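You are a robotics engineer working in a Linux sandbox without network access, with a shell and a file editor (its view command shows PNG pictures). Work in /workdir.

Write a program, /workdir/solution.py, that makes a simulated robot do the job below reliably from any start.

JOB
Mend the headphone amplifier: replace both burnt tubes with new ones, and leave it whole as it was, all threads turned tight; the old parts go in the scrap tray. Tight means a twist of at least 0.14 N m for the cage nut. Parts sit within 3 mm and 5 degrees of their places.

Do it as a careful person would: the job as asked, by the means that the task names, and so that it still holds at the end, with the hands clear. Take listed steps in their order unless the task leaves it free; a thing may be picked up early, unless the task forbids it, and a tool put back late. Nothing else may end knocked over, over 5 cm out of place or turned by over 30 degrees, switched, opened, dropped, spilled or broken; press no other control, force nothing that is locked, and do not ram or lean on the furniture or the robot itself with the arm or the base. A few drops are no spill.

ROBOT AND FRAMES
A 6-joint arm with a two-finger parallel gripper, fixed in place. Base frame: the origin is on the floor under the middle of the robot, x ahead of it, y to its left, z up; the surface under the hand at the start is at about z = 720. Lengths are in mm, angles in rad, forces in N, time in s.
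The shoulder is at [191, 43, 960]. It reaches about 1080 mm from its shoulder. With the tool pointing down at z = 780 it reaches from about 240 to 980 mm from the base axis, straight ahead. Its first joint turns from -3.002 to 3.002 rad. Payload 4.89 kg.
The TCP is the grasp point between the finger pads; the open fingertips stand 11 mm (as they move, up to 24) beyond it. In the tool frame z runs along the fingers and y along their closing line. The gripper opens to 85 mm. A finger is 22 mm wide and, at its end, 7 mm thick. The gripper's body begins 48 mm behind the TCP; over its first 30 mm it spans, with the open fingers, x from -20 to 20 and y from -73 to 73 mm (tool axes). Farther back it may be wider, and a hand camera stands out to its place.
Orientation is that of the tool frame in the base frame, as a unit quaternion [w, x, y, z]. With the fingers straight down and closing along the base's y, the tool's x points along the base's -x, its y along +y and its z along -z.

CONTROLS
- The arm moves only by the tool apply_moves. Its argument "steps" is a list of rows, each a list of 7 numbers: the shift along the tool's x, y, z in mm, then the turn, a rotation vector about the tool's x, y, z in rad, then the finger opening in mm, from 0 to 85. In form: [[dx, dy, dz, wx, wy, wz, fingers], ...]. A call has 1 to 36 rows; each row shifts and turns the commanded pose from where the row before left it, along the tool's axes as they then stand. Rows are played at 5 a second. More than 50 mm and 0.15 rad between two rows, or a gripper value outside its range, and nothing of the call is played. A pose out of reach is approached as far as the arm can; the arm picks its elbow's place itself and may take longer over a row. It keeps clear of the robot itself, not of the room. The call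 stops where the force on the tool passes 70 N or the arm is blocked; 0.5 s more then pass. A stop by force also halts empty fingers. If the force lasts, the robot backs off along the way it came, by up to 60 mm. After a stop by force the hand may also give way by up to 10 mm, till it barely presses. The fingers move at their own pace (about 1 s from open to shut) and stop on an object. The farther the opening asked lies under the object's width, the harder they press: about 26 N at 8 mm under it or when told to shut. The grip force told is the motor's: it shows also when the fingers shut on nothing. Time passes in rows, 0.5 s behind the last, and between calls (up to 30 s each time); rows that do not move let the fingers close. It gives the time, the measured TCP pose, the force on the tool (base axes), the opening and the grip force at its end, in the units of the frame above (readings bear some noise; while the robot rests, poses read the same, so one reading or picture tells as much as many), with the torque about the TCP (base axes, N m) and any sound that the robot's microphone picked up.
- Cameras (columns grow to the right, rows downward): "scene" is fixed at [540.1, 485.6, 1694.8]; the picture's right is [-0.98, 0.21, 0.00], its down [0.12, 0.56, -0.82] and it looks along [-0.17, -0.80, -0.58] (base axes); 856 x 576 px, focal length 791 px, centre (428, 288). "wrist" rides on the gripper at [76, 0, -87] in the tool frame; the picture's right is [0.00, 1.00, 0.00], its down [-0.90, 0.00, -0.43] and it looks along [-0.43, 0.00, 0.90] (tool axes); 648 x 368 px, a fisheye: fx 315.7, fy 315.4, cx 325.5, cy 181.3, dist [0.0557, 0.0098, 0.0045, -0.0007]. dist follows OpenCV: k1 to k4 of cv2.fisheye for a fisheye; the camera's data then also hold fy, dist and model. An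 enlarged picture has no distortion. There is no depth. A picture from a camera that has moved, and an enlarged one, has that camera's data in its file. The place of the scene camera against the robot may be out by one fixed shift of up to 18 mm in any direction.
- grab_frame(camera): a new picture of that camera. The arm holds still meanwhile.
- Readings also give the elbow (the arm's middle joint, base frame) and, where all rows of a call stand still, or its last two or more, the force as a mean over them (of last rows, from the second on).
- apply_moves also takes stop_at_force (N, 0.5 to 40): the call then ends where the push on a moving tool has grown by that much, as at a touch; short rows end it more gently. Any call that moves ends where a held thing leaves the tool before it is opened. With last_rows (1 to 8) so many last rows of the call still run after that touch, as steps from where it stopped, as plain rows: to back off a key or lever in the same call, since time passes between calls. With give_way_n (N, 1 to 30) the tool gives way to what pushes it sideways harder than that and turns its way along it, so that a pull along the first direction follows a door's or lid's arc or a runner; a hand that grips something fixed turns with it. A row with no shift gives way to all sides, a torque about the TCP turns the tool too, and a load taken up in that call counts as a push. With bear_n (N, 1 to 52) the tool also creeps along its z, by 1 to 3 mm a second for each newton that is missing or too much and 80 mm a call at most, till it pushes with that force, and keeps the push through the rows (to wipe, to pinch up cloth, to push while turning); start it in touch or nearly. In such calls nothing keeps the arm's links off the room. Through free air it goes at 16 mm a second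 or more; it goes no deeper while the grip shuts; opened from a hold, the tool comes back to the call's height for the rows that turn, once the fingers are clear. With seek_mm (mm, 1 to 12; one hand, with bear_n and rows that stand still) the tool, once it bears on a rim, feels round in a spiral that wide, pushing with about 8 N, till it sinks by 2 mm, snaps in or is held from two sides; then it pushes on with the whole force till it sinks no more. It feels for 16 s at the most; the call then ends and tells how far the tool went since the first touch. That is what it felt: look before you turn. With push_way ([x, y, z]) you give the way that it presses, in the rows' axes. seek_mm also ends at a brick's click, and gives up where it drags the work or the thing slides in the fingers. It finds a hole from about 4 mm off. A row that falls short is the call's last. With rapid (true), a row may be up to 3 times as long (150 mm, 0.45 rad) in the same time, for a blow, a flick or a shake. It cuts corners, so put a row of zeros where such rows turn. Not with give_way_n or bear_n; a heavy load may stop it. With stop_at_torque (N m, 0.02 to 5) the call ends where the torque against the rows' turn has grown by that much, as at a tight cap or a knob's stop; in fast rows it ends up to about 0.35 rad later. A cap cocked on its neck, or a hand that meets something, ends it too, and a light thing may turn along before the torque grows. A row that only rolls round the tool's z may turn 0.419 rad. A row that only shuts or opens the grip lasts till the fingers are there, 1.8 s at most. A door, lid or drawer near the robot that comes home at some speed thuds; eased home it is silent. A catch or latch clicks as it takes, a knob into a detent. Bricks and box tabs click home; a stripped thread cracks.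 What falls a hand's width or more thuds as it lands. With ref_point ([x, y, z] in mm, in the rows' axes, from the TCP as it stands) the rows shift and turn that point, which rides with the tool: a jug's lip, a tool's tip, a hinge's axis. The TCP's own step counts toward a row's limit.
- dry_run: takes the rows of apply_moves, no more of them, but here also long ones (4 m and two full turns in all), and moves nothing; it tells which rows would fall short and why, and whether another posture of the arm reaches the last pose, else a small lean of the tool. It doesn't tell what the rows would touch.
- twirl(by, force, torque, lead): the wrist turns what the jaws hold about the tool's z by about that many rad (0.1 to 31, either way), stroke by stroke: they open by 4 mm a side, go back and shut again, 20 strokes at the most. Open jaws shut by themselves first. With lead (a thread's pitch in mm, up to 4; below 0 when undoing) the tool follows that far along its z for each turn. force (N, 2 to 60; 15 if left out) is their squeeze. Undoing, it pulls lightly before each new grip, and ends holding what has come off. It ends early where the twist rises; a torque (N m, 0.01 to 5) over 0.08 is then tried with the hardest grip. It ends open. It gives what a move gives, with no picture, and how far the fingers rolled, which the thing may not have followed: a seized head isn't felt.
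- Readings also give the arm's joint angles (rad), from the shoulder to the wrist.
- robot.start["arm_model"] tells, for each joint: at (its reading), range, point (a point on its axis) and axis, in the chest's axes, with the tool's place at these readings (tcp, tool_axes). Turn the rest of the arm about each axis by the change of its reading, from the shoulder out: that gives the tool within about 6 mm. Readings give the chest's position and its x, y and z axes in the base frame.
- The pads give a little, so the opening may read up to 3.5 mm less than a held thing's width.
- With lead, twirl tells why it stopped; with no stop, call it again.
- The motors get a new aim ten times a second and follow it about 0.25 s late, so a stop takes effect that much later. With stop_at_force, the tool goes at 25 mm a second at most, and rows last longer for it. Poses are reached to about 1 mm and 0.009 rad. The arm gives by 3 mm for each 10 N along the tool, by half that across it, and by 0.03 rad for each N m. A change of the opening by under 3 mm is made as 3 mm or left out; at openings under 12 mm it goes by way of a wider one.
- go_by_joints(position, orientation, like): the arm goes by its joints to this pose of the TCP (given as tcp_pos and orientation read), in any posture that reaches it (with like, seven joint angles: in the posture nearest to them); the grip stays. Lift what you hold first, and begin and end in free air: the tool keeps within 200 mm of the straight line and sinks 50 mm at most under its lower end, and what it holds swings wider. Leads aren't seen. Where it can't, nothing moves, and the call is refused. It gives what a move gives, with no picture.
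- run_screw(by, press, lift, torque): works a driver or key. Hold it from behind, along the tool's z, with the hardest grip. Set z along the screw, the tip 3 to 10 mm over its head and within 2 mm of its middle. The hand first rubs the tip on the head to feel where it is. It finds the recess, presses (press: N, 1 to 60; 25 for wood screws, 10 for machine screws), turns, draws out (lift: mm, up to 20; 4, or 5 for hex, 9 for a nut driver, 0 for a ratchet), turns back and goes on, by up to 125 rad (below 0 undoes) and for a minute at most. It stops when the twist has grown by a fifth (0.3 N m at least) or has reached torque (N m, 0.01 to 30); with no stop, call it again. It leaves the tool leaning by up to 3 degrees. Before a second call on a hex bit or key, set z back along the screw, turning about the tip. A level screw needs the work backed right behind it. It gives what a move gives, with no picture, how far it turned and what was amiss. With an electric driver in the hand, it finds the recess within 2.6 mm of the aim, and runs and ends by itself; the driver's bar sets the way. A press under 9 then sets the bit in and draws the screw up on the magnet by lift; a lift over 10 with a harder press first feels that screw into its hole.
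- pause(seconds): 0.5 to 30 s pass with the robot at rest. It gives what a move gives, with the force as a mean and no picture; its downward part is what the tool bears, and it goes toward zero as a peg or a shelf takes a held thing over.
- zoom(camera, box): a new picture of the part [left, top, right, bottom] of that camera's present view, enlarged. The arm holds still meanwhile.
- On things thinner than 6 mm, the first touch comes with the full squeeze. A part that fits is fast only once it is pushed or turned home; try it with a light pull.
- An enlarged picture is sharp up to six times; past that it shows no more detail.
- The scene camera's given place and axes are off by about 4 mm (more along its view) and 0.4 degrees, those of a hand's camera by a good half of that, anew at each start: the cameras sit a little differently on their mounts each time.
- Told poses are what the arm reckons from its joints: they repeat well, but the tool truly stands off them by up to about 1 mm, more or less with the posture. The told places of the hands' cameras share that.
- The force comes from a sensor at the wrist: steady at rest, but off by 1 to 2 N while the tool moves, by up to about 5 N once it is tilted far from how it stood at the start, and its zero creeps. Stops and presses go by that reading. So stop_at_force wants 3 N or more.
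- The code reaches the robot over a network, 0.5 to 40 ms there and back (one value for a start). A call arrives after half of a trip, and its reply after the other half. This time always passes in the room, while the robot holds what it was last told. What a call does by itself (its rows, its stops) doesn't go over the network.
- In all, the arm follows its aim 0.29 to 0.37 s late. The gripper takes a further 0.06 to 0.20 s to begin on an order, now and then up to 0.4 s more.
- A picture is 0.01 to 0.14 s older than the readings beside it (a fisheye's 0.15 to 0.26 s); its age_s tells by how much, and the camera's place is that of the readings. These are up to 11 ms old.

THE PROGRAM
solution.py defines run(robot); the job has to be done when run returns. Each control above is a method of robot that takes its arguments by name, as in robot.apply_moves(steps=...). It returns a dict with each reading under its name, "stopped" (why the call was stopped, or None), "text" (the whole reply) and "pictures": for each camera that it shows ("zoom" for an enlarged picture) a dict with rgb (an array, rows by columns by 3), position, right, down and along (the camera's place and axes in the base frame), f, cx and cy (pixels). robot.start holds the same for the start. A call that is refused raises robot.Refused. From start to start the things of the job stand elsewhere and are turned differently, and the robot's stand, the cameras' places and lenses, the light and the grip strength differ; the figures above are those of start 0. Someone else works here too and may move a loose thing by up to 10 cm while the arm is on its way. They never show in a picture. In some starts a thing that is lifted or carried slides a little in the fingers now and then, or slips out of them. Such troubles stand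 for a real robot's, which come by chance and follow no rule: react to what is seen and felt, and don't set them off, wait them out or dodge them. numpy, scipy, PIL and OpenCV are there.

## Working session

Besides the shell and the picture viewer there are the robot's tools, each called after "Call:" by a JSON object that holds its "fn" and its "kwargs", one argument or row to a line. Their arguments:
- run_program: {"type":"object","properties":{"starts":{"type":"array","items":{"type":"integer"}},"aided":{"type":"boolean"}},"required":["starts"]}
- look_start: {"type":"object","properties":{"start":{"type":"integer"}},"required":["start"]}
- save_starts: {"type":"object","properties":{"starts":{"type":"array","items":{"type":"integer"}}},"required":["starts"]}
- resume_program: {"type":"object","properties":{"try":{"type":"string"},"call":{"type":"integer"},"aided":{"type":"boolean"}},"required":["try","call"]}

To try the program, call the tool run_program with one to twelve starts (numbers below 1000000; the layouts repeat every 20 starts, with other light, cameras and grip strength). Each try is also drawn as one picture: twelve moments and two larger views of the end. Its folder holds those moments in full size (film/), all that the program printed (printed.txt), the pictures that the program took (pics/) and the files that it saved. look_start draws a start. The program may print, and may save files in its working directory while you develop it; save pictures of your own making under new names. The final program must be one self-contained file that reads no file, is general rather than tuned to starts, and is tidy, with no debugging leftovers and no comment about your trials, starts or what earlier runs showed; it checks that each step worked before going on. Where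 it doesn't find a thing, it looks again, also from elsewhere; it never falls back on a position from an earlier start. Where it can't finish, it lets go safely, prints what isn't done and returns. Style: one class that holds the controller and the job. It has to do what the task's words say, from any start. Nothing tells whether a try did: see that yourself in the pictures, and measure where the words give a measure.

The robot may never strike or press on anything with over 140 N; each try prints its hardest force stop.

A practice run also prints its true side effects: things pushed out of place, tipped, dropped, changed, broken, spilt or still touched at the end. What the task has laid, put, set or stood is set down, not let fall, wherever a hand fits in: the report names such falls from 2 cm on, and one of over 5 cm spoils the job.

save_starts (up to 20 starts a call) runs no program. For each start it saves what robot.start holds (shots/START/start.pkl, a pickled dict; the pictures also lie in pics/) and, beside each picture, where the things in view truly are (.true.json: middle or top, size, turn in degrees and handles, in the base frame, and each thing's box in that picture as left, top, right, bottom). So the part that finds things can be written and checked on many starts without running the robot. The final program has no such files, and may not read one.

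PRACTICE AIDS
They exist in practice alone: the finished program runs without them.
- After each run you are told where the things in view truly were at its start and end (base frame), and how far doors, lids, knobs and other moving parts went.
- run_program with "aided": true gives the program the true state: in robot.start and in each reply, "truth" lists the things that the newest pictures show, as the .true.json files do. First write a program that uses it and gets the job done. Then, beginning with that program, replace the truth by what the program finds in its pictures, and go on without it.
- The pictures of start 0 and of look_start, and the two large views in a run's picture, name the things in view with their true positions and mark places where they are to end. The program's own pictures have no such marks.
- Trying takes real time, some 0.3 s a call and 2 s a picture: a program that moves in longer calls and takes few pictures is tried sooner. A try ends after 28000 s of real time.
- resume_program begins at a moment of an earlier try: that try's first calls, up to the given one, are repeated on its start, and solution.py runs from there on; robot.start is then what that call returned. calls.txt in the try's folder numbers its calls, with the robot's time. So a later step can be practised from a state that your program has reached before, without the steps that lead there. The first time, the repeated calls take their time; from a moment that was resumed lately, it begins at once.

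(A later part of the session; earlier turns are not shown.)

View /tmp/a.png

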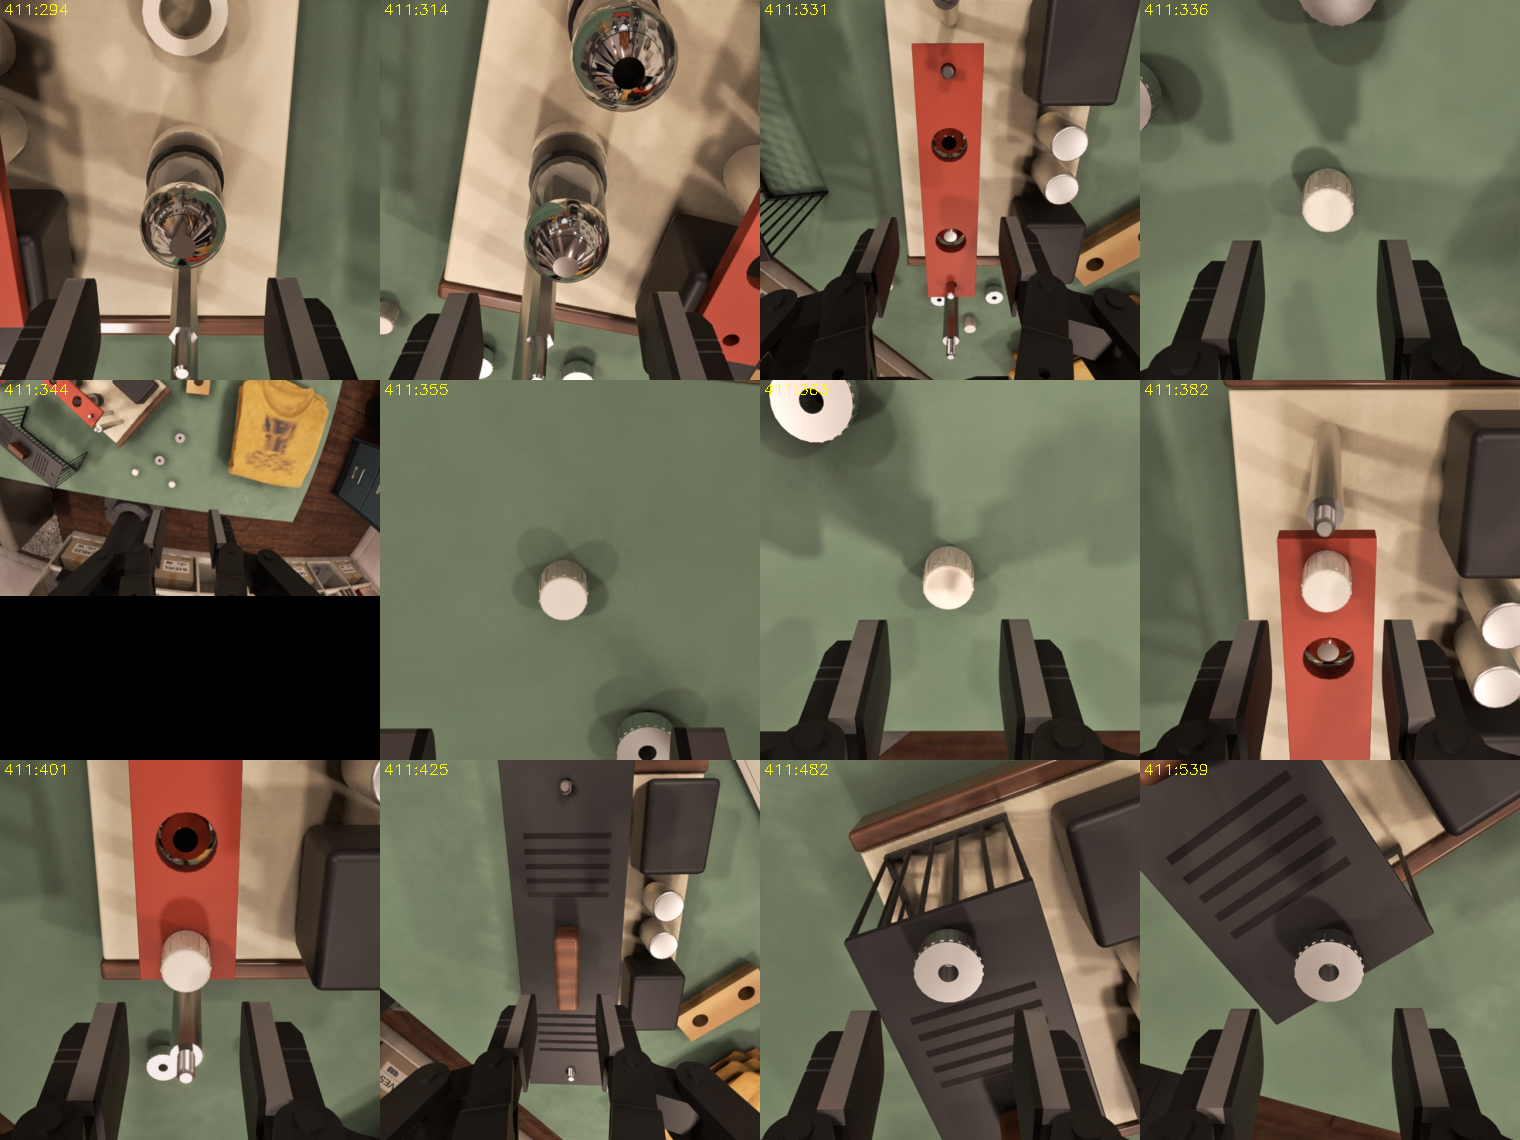

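View /tmp/b.png

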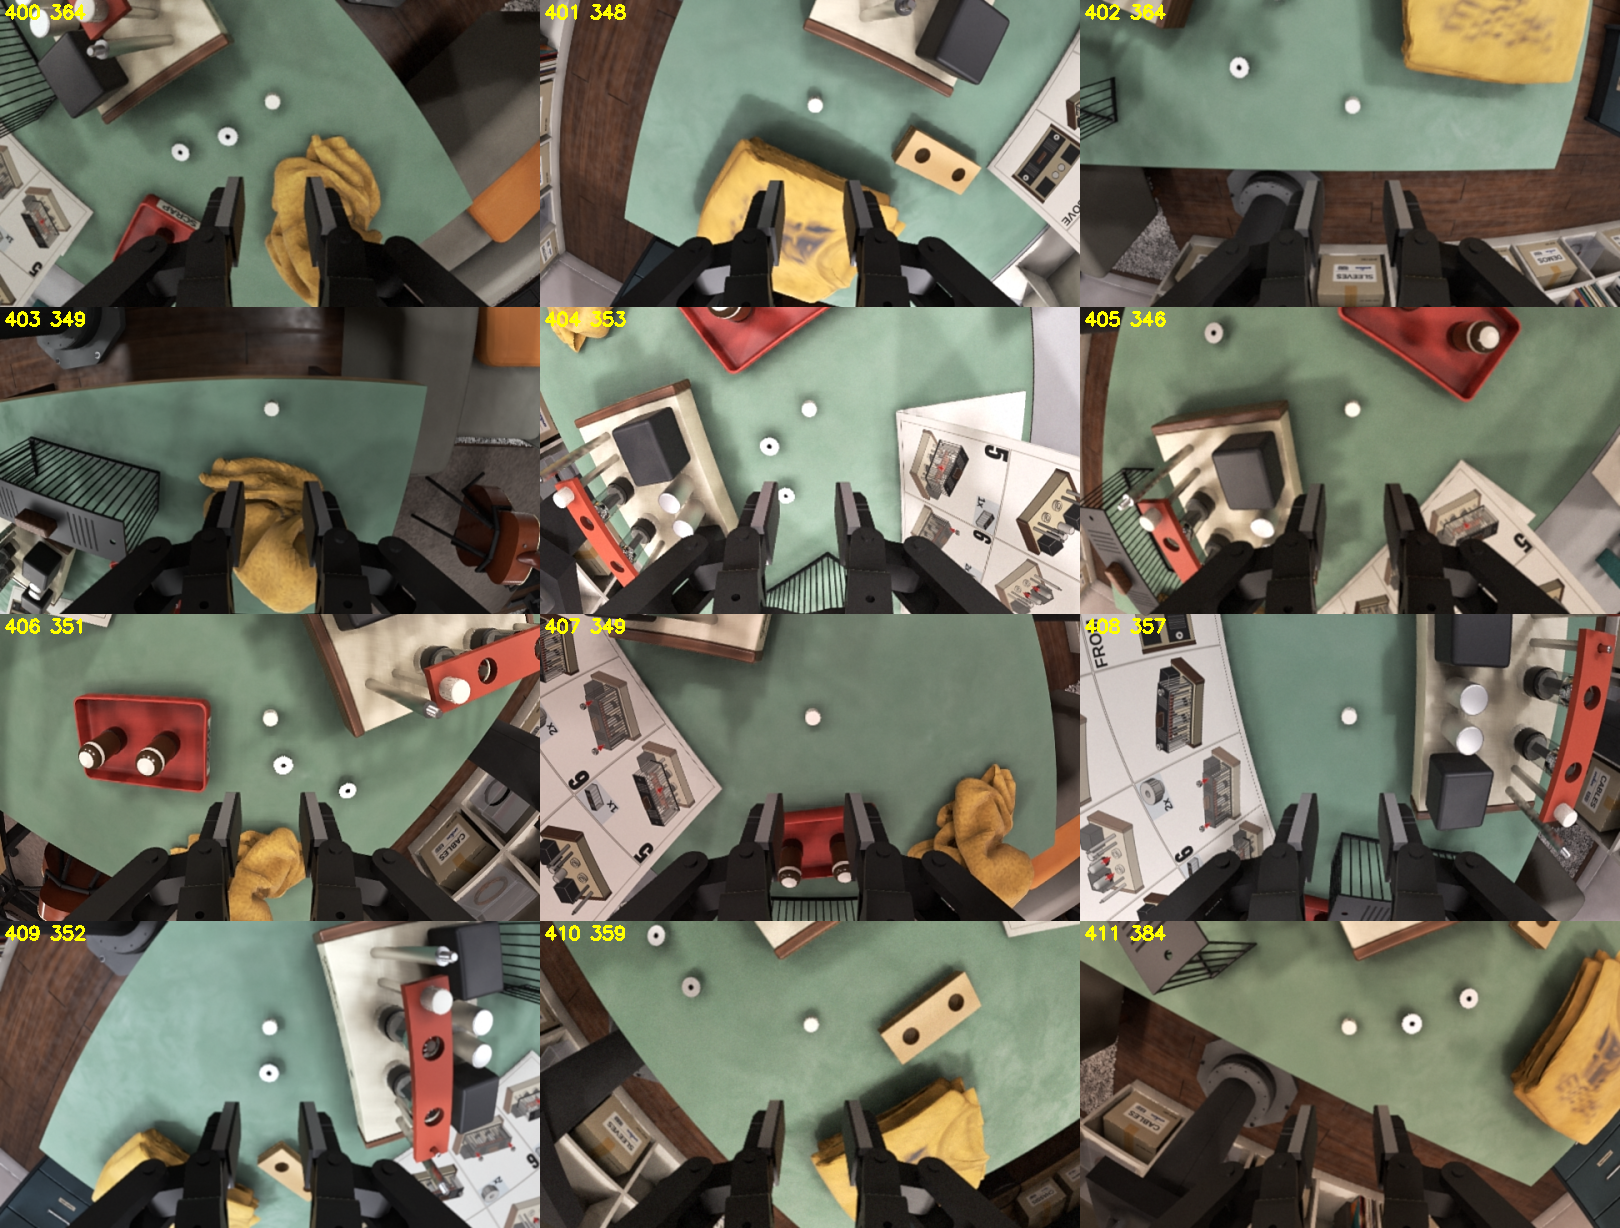

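```bash
cd /workdir && cmp solution.py dev/main_035.py && echo same && wc -l solution.py && grep -n -i -E "truth|open\(|pickle|debug|imwrite|\.save\(" solution.py; ls
```

```text
same
1573 solution.py
__pycache__
dev
pics
runs
shots
solution.py
start0
```

Call:
{"fn": "run_program", "kwargs": {
  "starts": [412,413,414,415,416,417,418,419,420,421,422,423]
}}

```text
start 412: the program ran to its end; ended at 785 s after 421 calls; force stops 0; side effects: none; picture: runs/036_start412/film.png
truly, at the start (base frame, mm): headphone amplifier middle [455.0, 381.0, 802.0], turned -47.0 degrees; tube retainer middle [430.0, 358.0, 848.0], turned -47.0 degrees; tube cage middle [430.0, 358.0, 833.0], turned -47.0 degrees; new tube middle [646.0, 422.0, 770.0], turned -40.0 degrees; new tube middle [688.0, 472.0, 770.0], turned -40.0 degrees; cage nut middle [362.0, 430.0, 885.0], turned -47.0 degrees; cage nut middle [498.0, 286.0, 885.0], turned -47.0 degrees; burnt tube middle [408.0, 381.0, 807.0], turned -47.0 degrees; burnt tube middle [452.0, 335.0, 807.0], turned -47.0 degrees; scrap tray top [292.0, 855.0, 724.0], turned -31.0 degrees
truly, at the end (base frame, mm): headphone amplifier middle [455.0, 381.0, 802.0], turned -47.0 degrees; tube retainer middle [430.0, 359.0, 848.0], turned -47.0 degrees; tube cage middle [429.0, 359.0, 839.0], turned -46.0 degrees; new tube middle [408.0, 381.0, 807.0], turned 43.0 degrees; new tube middle [452.0, 335.0, 807.0], turned -61.0 degrees; cage nut middle [569.0, 490.0, 727.0], turned -7.0 degrees; cage nut middle [519.0, 540.0, 727.0], turned -7.0 degrees; burnt tube middle [275.0, 823.0, 764.0], turned -7.0 degrees; burnt tube middle [326.0, 876.0, 764.0], turned -99.0 degrees; scrap tray top [292.0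, 855.0, 724.0], turned -31.0 degrees; tube stand middle [667.0, 447.0, 730.0], turned -40.0 degrees; amplifier leaflet middle [648.0, 766.0, 853.0], turned -38.0 degrees; folded tour t-shirt middle [723.0, 240.0, 772.0], turned -45.0 degrees; folded tour t-shirt middle [719.0, 238.0, 751.0], turned -44.0 degrees; folded tour t-shirt middle [723.0, 235.0, 730.0], turned -46.0 degrees
Trying again: the amplifier is not where it should be.
Trying again: the amplifier is not where it should be.
Trying again: the amplifier is not where it should be.
Trying again: the amplifier is not where it should be.
Trying again: the amplifier is not where it should be.
Trying again: the amplifier is not where it should be.
Trying again: the amplifier is not where it should be.
Stopped: the amplifier is not where it should be. Not done: tighten a cage nut, tighten a cage nut.

start 413: the program ran to its end; ended at 842 s after 457 calls; force stops 0; side effects: none; picture: runs/036_start413/film.png
truly, at the start (base frame, mm): headphone amplifier middle [459.0, -408.0, 802.0], turned -167.0 degrees; tube retainer middle [452.0, -375.0, 848.0], turned -167.0 degrees; tube cage middle [452.0, -375.0, 833.0], turned -167.0 degrees; new tube middle [344.0, -720.0, 770.0], turned -128.0 degrees; new tube middle [396.0, -761.0, 770.0], turned -128.0 degrees; retainer cap middle [383.0, -390.0, 860.0], turned -167.0 degrees; cage nut middle [548.0, -353.0, 885.0], turned -167.0 degrees; cage nut middle [355.0, -396.0, 885.0], turned -167.0 degrees; burnt tube middle [483.0, -368.0, 807.0], turned -167.0 degrees; burnt tube middle [421.0, -382.0, 807.0], turned -167.0 degrees; scrap tray top [773.0, -326.0, 724.0], turned -134.0 degrees
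truly, at the end (base frame, mm): headphone amplifier middle [459.0, -408.0, 802.0], turned -168.0 degrees; tube retainer middle [452.0, -375.0, 848.0], turned -167.0 degrees; tube cage middle [451.0, -375.0, 833.0], turned -168.0 degrees; new tube middle [483.0, -368.0, 807.0], turned -32.0 degrees; new tube middle [421.0, -382.0, 807.0], turned -93.0 degrees; retainer cap middle [384.0, -390.0, 860.0], turned -152.0 degrees; cage nut middle [549.0, -353.0, 885.0], turned -78.0 degrees; cage nut middle [355.0, -396.0, 885.0], turned 166.0 degrees; burnt tube middle [747.0, -306.0, 764.0], turned -134.0 degrees; burnt tube middle [796.0, -353.0, 764.0], turned 166.0 degrees; scrap tray top [773.0, -326.0, 724.0], turned -134.0 degrees
Done. The cage nuts took 0.27 and 0.28 N m.

start 414: the program ran to its end; ended at 819 s after 449 calls; force stops 0; side effects: none; picture: runs/036_start414/film.png
truly, at the start (base frame, mm): headphone amplifier middle [509.0, 474.0, 802.0], turned -74.0 degrees; tube cage middle [477.0, 464.0, 833.0], turned -74.0 degrees; new tube middle [691.0, 310.0, 770.0], turned -47.0 degrees; new tube middle [740.0, 355.0, 770.0], turned -47.0 degrees; cage nut middle [449.0, 559.0, 885.0], turned -74.0 degrees; cage nut middle [504.0, 369.0, 885.0], turned -74.0 degrees; burnt tube middle [468.0, 495.0, 807.0], turned -74.0 degrees; burnt tube middle [486.0, 433.0, 807.0], turned -74.0 degrees; scrap tray top [299.0, 734.0, 724.0], turned -73.0 degrees
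truly, at the end (base frame, mm): headphone amplifier middle [509.0, 473.0, 802.0], turned -74.0 degrees; tube cage middle [476.0, 463.0, 833.0], turned -74.0 degrees; cage nut middle [449.0, 559.0, 885.0], turned 4.0 degrees; cage nut middle [504.0, 369.0, 885.0], turned -149.0 degrees; burnt tube middle [266.0, 722.0, 764.0], turned -44.0 degrees; burnt tube middle [333.0, 741.0, 764.0], turned -13.0 degrees; scrap tray top [299.0, 734.0, 724.0], turned -73.0 degrees; tube stand middle [716.0, 332.0, 730.0], turned -47.0 degrees; amplifier leaflet middle [691.0, 654.0, 853.0], turned -45.0 degrees; folded tour t-shirt middle [758.0, 134.0, 772.0], turned -45.0 degrees
Done. The cage nuts took 0.35 and 0.23 N m.

start 415: the program ran to its end; ended at 837 s after 452 calls; force stops 0; side effects: none; picture: runs/036_start415/film.png
truly, at the start (base frame, mm): headphone amplifier middle [452.0, 557.0, 802.0], turned -22.0 degrees; tube retainer middle [439.0, 526.0, 848.0], turned -22.0 degrees; tube cage middle [439.0, 526.0, 833.0], turned -22.0 degrees; new tube middle [654.0, 427.0, 770.0], turned -54.0 degrees; new tube middle [707.0, 466.0, 770.0], turned -54.0 degrees; cage nut middle [347.0, 563.0, 885.0], turned -22.0 degrees; cage nut middle [530.0, 488.0, 885.0], turned -22.0 degrees; burnt tube middle [409.0, 538.0, 807.0], turned -22.0 degrees; burnt tube middle [468.0, 514.0, 807.0], turned -22.0 degrees; scrap tray top [302.0, 865.0, 724.0], turned -56.0 degrees
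truly, at the end (base frame, mm): headphone amplifier middle [451.0, 557.0, 802.0], turned -22.0 degrees; tube retainer middle [439.0, 525.0, 848.0], turned -22.0 degrees; tube cage middle [439.0, 526.0, 833.0], turned -22.0 degrees; new tube middle [409.0, 538.0, 807.0], turned -67.0 degrees; new tube middle [468.0, 514.0, 807.0], turned -127.0 degrees; cage nut middle [347.0, 563.0, 885.0], turned 23.0 degrees; cage nut middle [530.0, 488.0, 885.0], turned 175.0 degrees; burnt tube middle [275.0, 841.0, 764.0], turned -56.0 degrees; burnt tube middle [332.0, 881.0, 764.0], turned 37.0 degrees; scrap tray top [302.0, 865.0, 724.0], turned -56.0 degrees; tube stand middle [680.0, 446.0, 730.0], turned -54.0 degrees; amplifier leaflet middle [629.0, 763.0, 853.0], turned -46.0 degrees; folded tour t-shirt middle [723.0, 240.0, 772.0], turned -45.0 degrees; folded tour t-shirt middle [719.0, 239.0, 751.0], turned -44.0 degrees
Done. The cage nuts took 0.28 and 0.27 N m.

start 416: the program ran to its end; ended at 905 s after 487 calls; force stops 0; side effects: none; picture: runs/036_start416/film.png
truly, at the start (base frame, mm): headphone amplifier middle [776.0, -4.0, 802.0], turned -127.0 degrees; tube retainer middle [749.0, 16.0, 848.0], turned -127.0 degrees; tube cage middle [749.0, 16.0, 833.0], turned -127.0 degrees; new tube middle [823.0, -265.0, 770.0], turned -87.0 degrees; new tube middle [889.0, -261.0, 770.0], turned -87.0 degrees; retainer cap middle [707.0, -39.0, 860.0], turned -127.0 degrees; cage nut middle [809.0, 95.0, 885.0], turned -127.0 degrees; cage nut middle [689.0, -62.0, 885.0], turned -127.0 degrees; burnt tube middle [769.0, 42.0, 807.0], turned -127.0 degrees; burnt tube middle [730.0, -9.0, 807.0], turned -127.0 degrees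; scrap tray top [875.0, 325.0, 724.0], turned -116.0 degrees; folded tour t-shirt middle [731.0, -441.0, 772.0], turned -90.0 degrees; folded tour t-shirt middle [727.0, -439.0, 751.0], turned -89.0 degrees; folded tour t-shirt middle [727.0, -445.0, 730.0], turned -91.0 degrees
truly, at the end (base frame, mm): headphone amplifier middle [776.0, -4.0, 802.0], turned -127.0 degrees; tube retainer middle [749.0, 16.0, 848.0], turned -128.0 degrees; tube cage middle [749.0, 17.0, 833.0], turned -128.0 degrees; new tube middle [769.0, 42.0, 807.0], turned 7.0 degrees; new tube middle [730.0, -9.0, 807.0], turned -52.0 degrees; retainer cap middle [707.0, -39.0, 860.0], turned -111.0 degrees; cage nut middle [809.0, 95.0, 885.0], turned -167.0 degrees; cage nut middle [689.0, -62.0, 885.0], turned 177.0 degrees; burnt tube middle [842.0, 339.0, 764.0], turned -116.0 degrees; burnt tube middle [896.0, 292.0, 764.0], turned -174.0 degrees; scrap tray top [875.0, 325.0, 724.0], turned -116.0 degrees; tube stand middle [856.0, -263.0, 730.0], turned -86.0 degrees; amplifier leaflet middle [1064.0, -4.0, 853.0], turned -92.0 degrees
Trying again: the cap is not where it should be.
Done. The cage nuts took 0.27 and 0.29 N m.

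start 417: the program ran to its end; ended at 917 s after 487 calls; force stops 0; side effects: none; picture: runs/036_start417/film.png
truly, at the start (base frame, mm): headphone amplifier middle [393.0, 542.0, 802.0], turned -36.0 degrees; tube cage middle [373.0, 514.0, 833.0], turned -36.0 degrees; new tube middle [751.0, 385.0, 770.0], turned -35.0 degrees; new tube middle [789.0, 439.0, 770.0], turned -35.0 degrees; cage nut middle [293.0, 573.0, 885.0], turned -36.0 degrees; cage nut middle [452.0, 455.0, 885.0], turned -36.0 degrees; burnt tube middle [347.0, 533.0, 807.0], turned -36.0 degrees; burnt tube middle [399.0, 495.0, 807.0], turned -36.0 degrees; scrap tray top [460.0, 851.0, 724.0], turned -43.0 degrees
truly, at the end (base frame, mm): headphone amplifier middle [393.0, 542.0, 802.0], turned -36.0 degrees; tube cage middle [374.0, 514.0, 833.0], turned -36.0 degrees; new tube middle [399.0, 495.0, 807.0], turned -97.0 degrees; cage nut middle [293.0, 573.0, 885.0], turned -104.0 degrees; cage nut middle [453.0, 455.0, 885.0], turned -167.0 degrees; burnt tube middle [438.0, 825.0, 764.0], turned -104.0 degrees; burnt tube middle [485.0, 874.0, 764.0], turned 17.0 degrees; scrap tray top [460.0, 851.0, 724.0], turned -43.0 degrees
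Trying again: the cage nut is not where it should be.
Done. The cage nuts took 0.26 and 0.27 N m.

start 418: the program ran to its end; ended at 894 s after 459 calls; force stops 0; side effects: none; picture: runs/036_start418/film.png
truly, at the start (base frame, mm): headphone amplifier middle [542.0, -376.0, 802.0], turned 164.0 degrees; tube retainer middle [551.0, -343.0, 848.0], turned 164.0 degrees; tube cage middle [551.0, -343.0, 833.0], turned 164.0 degrees; new tube middle [386.0, -623.0, 770.0], turned -139.0 degrees; new tube middle [429.0, -673.0, 770.0], turned -139.0 degrees; retainer cap middle [618.0, -362.0, 860.0], turned 164.0 degrees; retainer cap middle [484.0, -324.0, 860.0], turned 164.0 degrees; cage nut middle [646.0, -370.0, 885.0], turned 164.0 degrees; cage nut middle [456.0, -316.0, 885.0], turned 164.0 degrees; burnt tube middle [582.0, -352.0, 807.0], turned 164.0 degrees; burnt tube middle [520.0, -334.0, 807.0], turned 164.0 degrees; scrap tray top [769.0, -205.0, 724.0], turned -119.0 degrees
truly, at the end (base frame, mm): headphone amplifier middle [542.0, -376.0, 802.0], turned 164.0 degrees; tube retainer middle [550.0, -343.0, 848.0], turned 164.0 degrees; tube cage middle [550.0, -343.0, 833.0], turned 164.0 degrees; new tube middle [582.0, -351.0, 807.0], turned -150.0 degrees; new tube middle [520.0, -334.0, 807.0], turned 164.0 degrees; retainer cap middle [618.0, -362.0, 860.0], turned 164.0 degrees; retainer cap middle [483.0, -324.0, 860.0], turned 165.0 degrees; cage nut middle [646.0, -369.0, 885.0], turned -114.0 degrees; cage nut middle [455.0, -316.0, 885.0], turned 47.0 degrees; burnt tube middle [798.0, -223.0, 764.0], turned -179.0 degrees; burnt tube middle [737.0, -188.0, 764.0], turned -179.0 degrees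; scrap tray top [769.0, -205.0, 724.0], turned -119.0 degrees
Done. The cage nuts took 0.31 and 0.26 N m.

start 419: the program ran to its end; ended at 950 s after 482 calls; force stops 0; side effects: none; picture: runs/036_start419/film.png
truly, at the start (base frame, mm): headphone amplifier middle [679.0, 49.0, 802.0], turned -74.0 degrees; tube retainer middle [646.0, 39.0, 848.0], turned -74.0 degrees; tube cage middle [646.0, 39.0, 833.0], turned -74.0 degrees; new tube middle [740.0, -256.0, 770.0], turned -92.0 degrees; new tube middle [806.0, -258.0, 770.0], turned -92.0 degrees; cage nut middle [620.0, 135.0, 885.0], turned -74.0 degrees; cage nut middle [673.0, -56.0, 885.0], turned -74.0 degrees; burnt tube middle [638.0, 70.0, 807.0], turned -74.0 degrees; burnt tube middle [655.0, 9.0, 807.0], turned -74.0 degrees; scrap tray top [768.0, 290.0, 724.0], turned -86.0 degrees; folded tour t-shirt middle [681.0, -441.0, 772.0], turned -90.0 degrees
truly, at the end (base frame, mm): headphone amplifier middle [679.0, 48.0, 802.0], turned -74.0 degrees; tube cage middle [646.0, 39.0, 833.0], turned -74.0 degrees; new tube middle [655.0, 8.0, 807.0], turned -14.0 degrees; new tube middle [637.0, 70.0, 807.0], turned 16.0 degrees; cage nut middle [619.0, 134.0, 885.0], turned 154.0 degrees; cage nut middle [673.0, -56.0, 885.0], turned 83.0 degrees; burnt tube middle [733.0, 286.0, 764.0], turned -56.0 degrees; burnt tube middle [805.0, 290.0, 764.0], turned -146.0 degrees; scrap tray top [768.0, 290.0, 724.0], turned -86.0 degrees; tube stand middle [773.0, -257.0, 730.0], turned -92.0 degrees; amplifier leaflet middle [994.0, -1.0, 853.0], turned -92.0 degrees
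Trying again: the cap is not where it should be.
Done. The cage nuts took 0.26 and 0.26 N m.

start 420: the program ran to its end; ended at 873 s after 460 calls; force stops 0; side effects: none; picture: runs/036_start420/film.png
truly, at the start (base frame, mm): headphone amplifier middle [279.0, -534.0, 802.0], turned -152.0 degrees; tube cage middle [263.0, -504.0, 833.0], turned -152.0 degrees; new tube middle [167.0, -887.0, 770.0], turned -133.0 degrees; new tube middle [214.0, -932.0, 770.0], turned -133.0 degrees; cage nut middle [350.0, -457.0, 885.0], turned -152.0 degrees; cage nut middle [175.0, -550.0, 885.0], turned -152.0 degrees; burnt tube middle [291.0, -489.0, 807.0], turned -152.0 degrees; burnt tube middle [234.0, -519.0, 807.0], turned -152.0 degrees; scrap tray top [647.0, -540.0, 724.0], turned -126.0 degrees; tour t-shirt middle [589.0, -288.0, 757.0], its own corners (two of the hem, then the upper outer ends) [[522.0, -341.0, 722.0], [574.0, -264.0, 722.0], [672.0, -348.0, 721.0], [495.0, -276.0, 721.0]], the middle of its top edge [699.0, -274.0, 727.0], 17% lying open
truly, at the end (base frame, mm): headphone amplifier middle [279.0, -534.0, 802.0], turned -152.0 degrees; tube cage middle [262.0, -504.0, 833.0], turned -152.0 degrees; new tube middle [234.0, -519.0, 807.0], turned 133.0 degrees; cage nut middle [350.0, -457.0, 885.0], turned 121.0 degrees; cage nut middle [175.0, -550.0, 885.0], turned 104.0 degrees; burnt tube middle [619.0, -520.0, 764.0], turned -126.0 degrees; burnt tube middle [674.0, -561.0, 764.0], turned -67.0 degrees; scrap tray top [647.0, -540.0, 724.0], turned -126.0 degrees
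Done. The cage nuts took 0.32 and 0.29 N m.

start 421: the program ran to its end; ended at 840 s after 446 calls; force stops 0; side effects: none; picture: runs/036_start421/film.png
truly, at the start (base frame, mm): headphone amplifier middle [393.0, 425.0, 802.0], turned -37.0 degrees; tube cage middle [373.0, 398.0, 833.0], turned -37.0 degrees; new tube middle [622.0, 384.0, 770.0], turned -41.0 degrees; new tube middle [665.0, 434.0, 770.0], turned -41.0 degrees; cage nut middle [294.0, 458.0, 885.0], turned -37.0 degrees; cage nut middle [452.0, 338.0, 885.0], turned -37.0 degrees; scrap tray top [294.0, 865.0, 724.0], turned -20.0 degrees; folded tour t-shirt middle [687.0, 205.0, 772.0], turned -45.0 degrees; folded tour t-shirt middle [683.0, 203.0, 751.0], turned -44.0 degrees; tube stand middle [643.0, 409.0, 730.0], turned -41.0 degrees
truly, at the end (base frame, mm): headphone amplifier middle [393.0, 425.0, 802.0], turned -37.0 degrees; tube cage middle [373.0, 398.0, 833.0], turned -37.0 degrees; new tube middle [398.0, 379.0, 807.0], turned -112.0 degrees; cage nut middle [294.0, 458.0, 885.0], turned -34.0 degrees; cage nut middle [452.0, 338.0, 885.0], turned -90.0 degrees; burnt tube middle [283.0, 831.0, 764.0], turned -79.0 degrees; burnt tube middle [289.0, 901.0, 764.0], turned 42.0 degrees; scrap tray top [294.0, 865.0, 724.0], turned -20.0 degrees; tube stand middle [643.0, 408.0, 730.0], turned -41.0 degrees; folded tour t-shirt middle [687.0, 205.0, 772.0], turned -45.0 degrees; folded tour t-shirt middle [683.0, 203.0, 751.0], turned -44.0 degrees; folded tour t-shirt middle [688.0, 199.0, 730.0], turned -46.0 degrees
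Done. The cage nuts took 0.26 and 0.29 N m.

start 422: the program ran to its end; ended at 894 s after 473 calls; force stops 0; side effects: none; picture: runs/036_start422/film.png
truly, at the start (base frame, mm): headphone amplifier middle [655.0, 544.0, 802.0], turned -73.0 degrees; tube retainer middle [622.0, 535.0, 848.0], turned -73.0 degrees; tube cage middle [622.0, 535.0, 833.0], turned -73.0 degrees; new tube middle [836.0, 389.0, 770.0], turned -44.0 degrees; new tube middle [882.0, 436.0, 770.0], turned -44.0 degrees; cage nut middle [594.0, 629.0, 885.0], turned -73.0 degrees; cage nut middle [651.0, 440.0, 885.0], turned -73.0 degrees; burnt tube middle [613.0, 565.0, 807.0], turned -73.0 degrees; burnt tube middle [631.0, 504.0, 807.0], turned -73.0 degrees; scrap tray top [455.0, 840.0, 724.0], turned -44.0 degrees
truly, at the end (base frame, mm): headphone amplifier middle [655.0, 544.0, 802.0], turned -73.0 degrees; tube cage middle [623.0, 535.0, 833.0], turned -73.0 degrees; cage nut middle [594.0, 629.0, 885.0], turned 10.0 degrees; cage nut middle [651.0, 440.0, 885.0], turned -144.0 degrees; burnt tube middle [432.0, 813.0, 764.0], turned -44.0 degrees; burnt tube middle [491.0, 851.0, 764.0], turned 17.0 degrees; scrap tray top [455.0, 840.0, 724.0], turned -44.0 degrees; tube stand middle [859.0, 412.0, 730.0], turned -44.0 degrees; amplifier leaflet middle [850.0, 724.0, 853.0], turned -49.0 degrees; folded tour t-shirt middle [899.0, 205.0, 772.0], turned -45.0 degrees
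Done. The cage nuts took 0.21 and 0.22 N m.

start 423: the program ran to its end; ended at 885 s after 466 calls; force stops 0; side effects: none; picture: runs/036_start423/film.png
truly, at the start (base frame, mm): headphone amplifier middle [315.0, -528.0, 802.0], turned -129.0 degrees; tube cage middle [289.0, -507.0, 833.0], turned -129.0 degrees; new tube middle [102.0, -548.0, 770.0], turned 162.0 degrees; new tube middle [81.0, -611.0, 770.0], turned 162.0 degrees; cage nut middle [351.0, -430.0, 885.0], turned -129.0 degrees; cage nut middle [227.0, -584.0, 885.0], turned -129.0 degrees; burnt tube middle [309.0, -482.0, 807.0], turned -129.0 degrees; burnt tube middle [269.0, -532.0, 807.0], turned -129.0 degrees; scrap tray top [597.0, -574.0, 724.0], turned -159.0 degrees
truly, at the end (base frame, mm): headphone amplifier middle [315.0, -528.0, 802.0], turned -129.0 degrees; tube cage middle [288.0, -507.0, 833.0], turned -129.0 degrees; new tube middle [268.0, -531.0, 807.0], turned -174.0 degrees; new tube middle [309.0, -481.0, 807.0], turned 156.0 degrees; cage nut middle [351.0, -429.0, 885.0], turned -138.0 degrees; cage nut middle [227.0, -584.0, 885.0], turned 160.0 degrees; burnt tube middle [582.0, -541.0, 764.0], turned -98.0 degrees; burnt tube middle [608.0, -605.0, 764.0], turned -98.0 degrees; scrap tray top [597.0, -574.0, 724.0], turned -159.0 degrees; amplifier leaflet middle [296.0, -804.0, 853.0], turned -179.0 degrees; tube stand middle [92.0, -579.0, 730.0], turned 162.0 degrees; folded tour t-shirt middle [-91.0, -481.0, 772.0], turned -180.0 degrees
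Done. The cage nuts took 0.34 and 0.24 N m.
```

View /workdir/runs/036_start412/film.png

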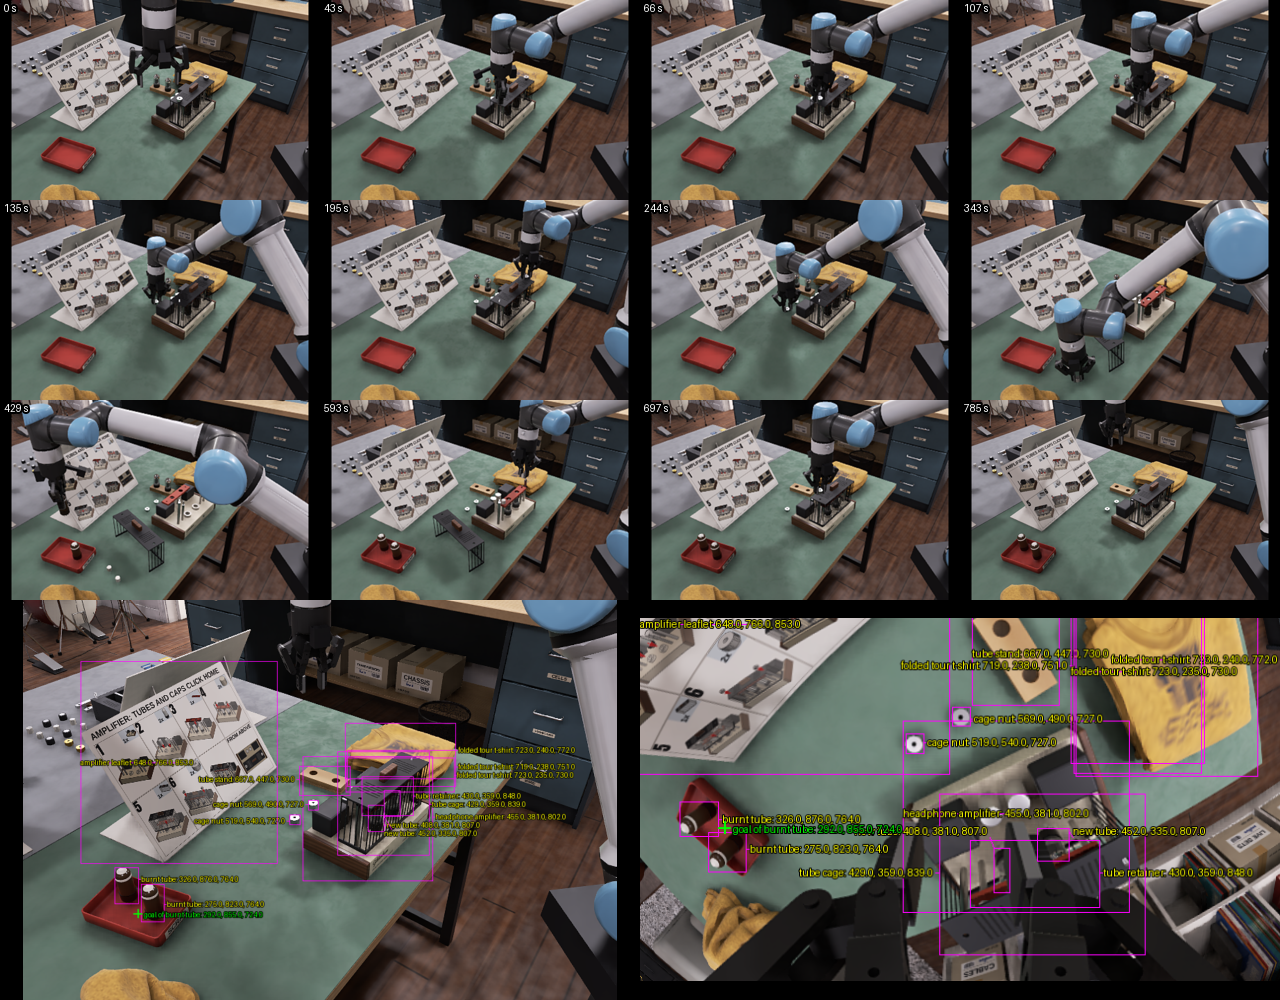

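```bash
cd /workdir && ls runs/036_start412 runs/036_start412/pics | head -150; tail -n 90 runs/036_start412/calls.txt | cut -c1-260
```

```text
runs/036_start412:
calls.txt
film
film.png
pics
printed.txt
solution.py

runs/036_start412/pics:
000_scene.json
000_scene.png
000_wrist.json
000_wrist.png
004_wrist.json
004_wrist.png
006_wrist.json
006_wrist.png
009_wrist.json
009_wrist.png
011_wrist.json
011_wrist.png
014_zoom.json
014_zoom.png
016_zoom.json
016_zoom.png
019_zoom.json
019_zoom.png
021_wrist.json
021_wrist.png
023_zoom.json
023_zoom.png
083_wrist.json
083_wrist.png
091_zoom.json
091_zoom.png
094_wrist.json
094_wrist.png
096_zoom.json
096_zoom.png
149_wrist.json
149_wrist.png
156_zoom.json
156_zoom.png
158_wrist.json
158_wrist.png
160_zoom.json
160_zoom.png
169_wrist.json
169_wrist.png
176_zoom.json
176_zoom.png
178_wrist.json
178_wrist.png
181_zoom.json
181_zoom.png
187_wrist.json
187_wrist.png
194_zoom.json
194_zoom.png
196_wrist.json
196_wrist.png
198_zoom.json
198_zoom.png
205_wrist.json
205_wrist.png
212_zoom.json
212_zoom.png
214_wrist.json
214_wrist.png
216_zoom.json
216_zoom.png
223_wrist.json
223_wrist.png
229_zoom.json
229_zoom.png
231_wrist.json
231_wrist.png
233_zoom.json
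233_zoom.png
240_wrist.json
240_wrist.png
248_wrist.json
248_wrist.png
250_zoom.json
250_zoom.png
257_wrist.json
257_wrist.png
264_wrist.json
264_wrist.png
266_zoom.json
266_zoom.png
273_wrist.json
273_wrist.png
275_zoom.json
275_zoom.png
284_zoom.json
284_zoom.png
286_wrist.json
286_wrist.png
288_zoom.json
288_zoom.png
296_wrist.json
296_wrist.png
299_zoom.json
299_zoom.png
307_zoom.json
307_zoom.png
309_wrist.json
309_wrist.png
311_zoom.json
311_zoom.png
320_wrist.json
320_wrist.png
322_zoom.json
322_zoom.png
328_zoom.json
328_zoom.png
330_wrist.json
330_wrist.png
332_zoom.json
332_zoom.png
341_wrist.json
341_wrist.png
343_zoom.json
343_zoom.png
350_zoom.json
350_zoom.png
352_wrist.json
352_wrist.png
354_zoom.json
354_zoom.png
361_wrist.json
361_wrist.png
363_zoom.json
363_zoom.png
369_zoom.json
369_zoom.png
371_wrist.json
371_wrist.png
373_zoom.json
373_zoom.png
381_wrist.json
381_wrist.png
383_zoom.json
383_zoom.png
387_zoom.json
387_zoom.png
393_zoom.json
393_zoom.png
396_zoom.json
332 618.4 s apply_moves
333 619.8 s apply_moves
334 624.5 s apply_moves
335 624.5 s grab_frame
336 624.7 s zoom
337 626.2 s apply_moves
338 631.1 s apply_moves
339 632.4 s apply_moves
340 632.4 s zoom
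341 634.1 s apply_moves
342 635.0 s apply_moves
343 635.8 s apply_moves
344 638.3 s apply_moves
345 640.0 s apply_moves
346 640.1 s zoom
347 641.5 s apply_moves
348 643.1 s apply_moves
349 643.1 s zoom
350 645.6 s apply_moves
351 645.6 s grab_frame
352 648.0 s apply_moves
353 648.0 s zoom
354 649.7 s apply_moves
355 651.6 s apply_moves
356 653.0 s apply_moves
357 654.5 s apply_moves
358 658.6 s apply_moves
359 658.7 s grab_frame
360 664.2 s apply_moves
361 664.2 s grab_frame
362 669.7 s apply_moves
363 669.7 s zoom
364 671.1 s apply_moves
365 672.4 s apply_moves
366 672.4 s grab_frame
367 678.0 s apply_moves
368 678.0 s grab_frame
369 683.5 s apply_moves
370 683.5 s zoom
371 684.6 s apply_moves
372 685.9 s apply_moves
373 686.0 s grab_frame
374 691.4 s apply_moves
375 691.5 s grab_frame
376 697.0 s apply_moves
377 697.0 s zoom
378 698.3 s apply_moves
379 699.7 s apply_moves
380 699.7 s grab_frame
381 705.2 s apply_moves
382 705.3 s grab_frame
383 710.8 s apply_moves
384 710.8 s zoom
385 712.1 s apply_moves
386 713.5 s apply_moves
387 713.5 s grab_frame
388 719.0 s apply_moves
389 719.1 s grab_frame
390 724.6 s apply_moves
391 724.6 s zoom
392 726.0 s apply_moves
393 727.3 s apply_moves
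394 727.4 s grab_frame
395 732.9 s apply_moves
396 732.9 s grab_frame
397 738.4 s apply_moves
398 738.5 s zoom
399 739.8 s apply_moves
400 741.1 s apply_moves
401 741.1 s grab_frame
402 746.8 s apply_moves
403 746.9 s grab_frame
404 752.4 s apply_moves
405 752.4 s zoom
406 753.7 s apply_moves
407 755.0 s apply_moves
408 755.1 s grab_frame
409 760.5 s apply_moves
410 760.6 s grab_frame
411 766.1 s apply_moves
412 766.1 s zoom
413 767.5 s apply_moves
414 770.4 s apply_moves
415 770.4 s grab_frame
416 773.0 s apply_moves
417 776.5 s apply_moves
418 779.6 s apply_moves
419 780.9 s apply_moves
420 782.6 s apply_moves
421 785.0 s apply_moves
```

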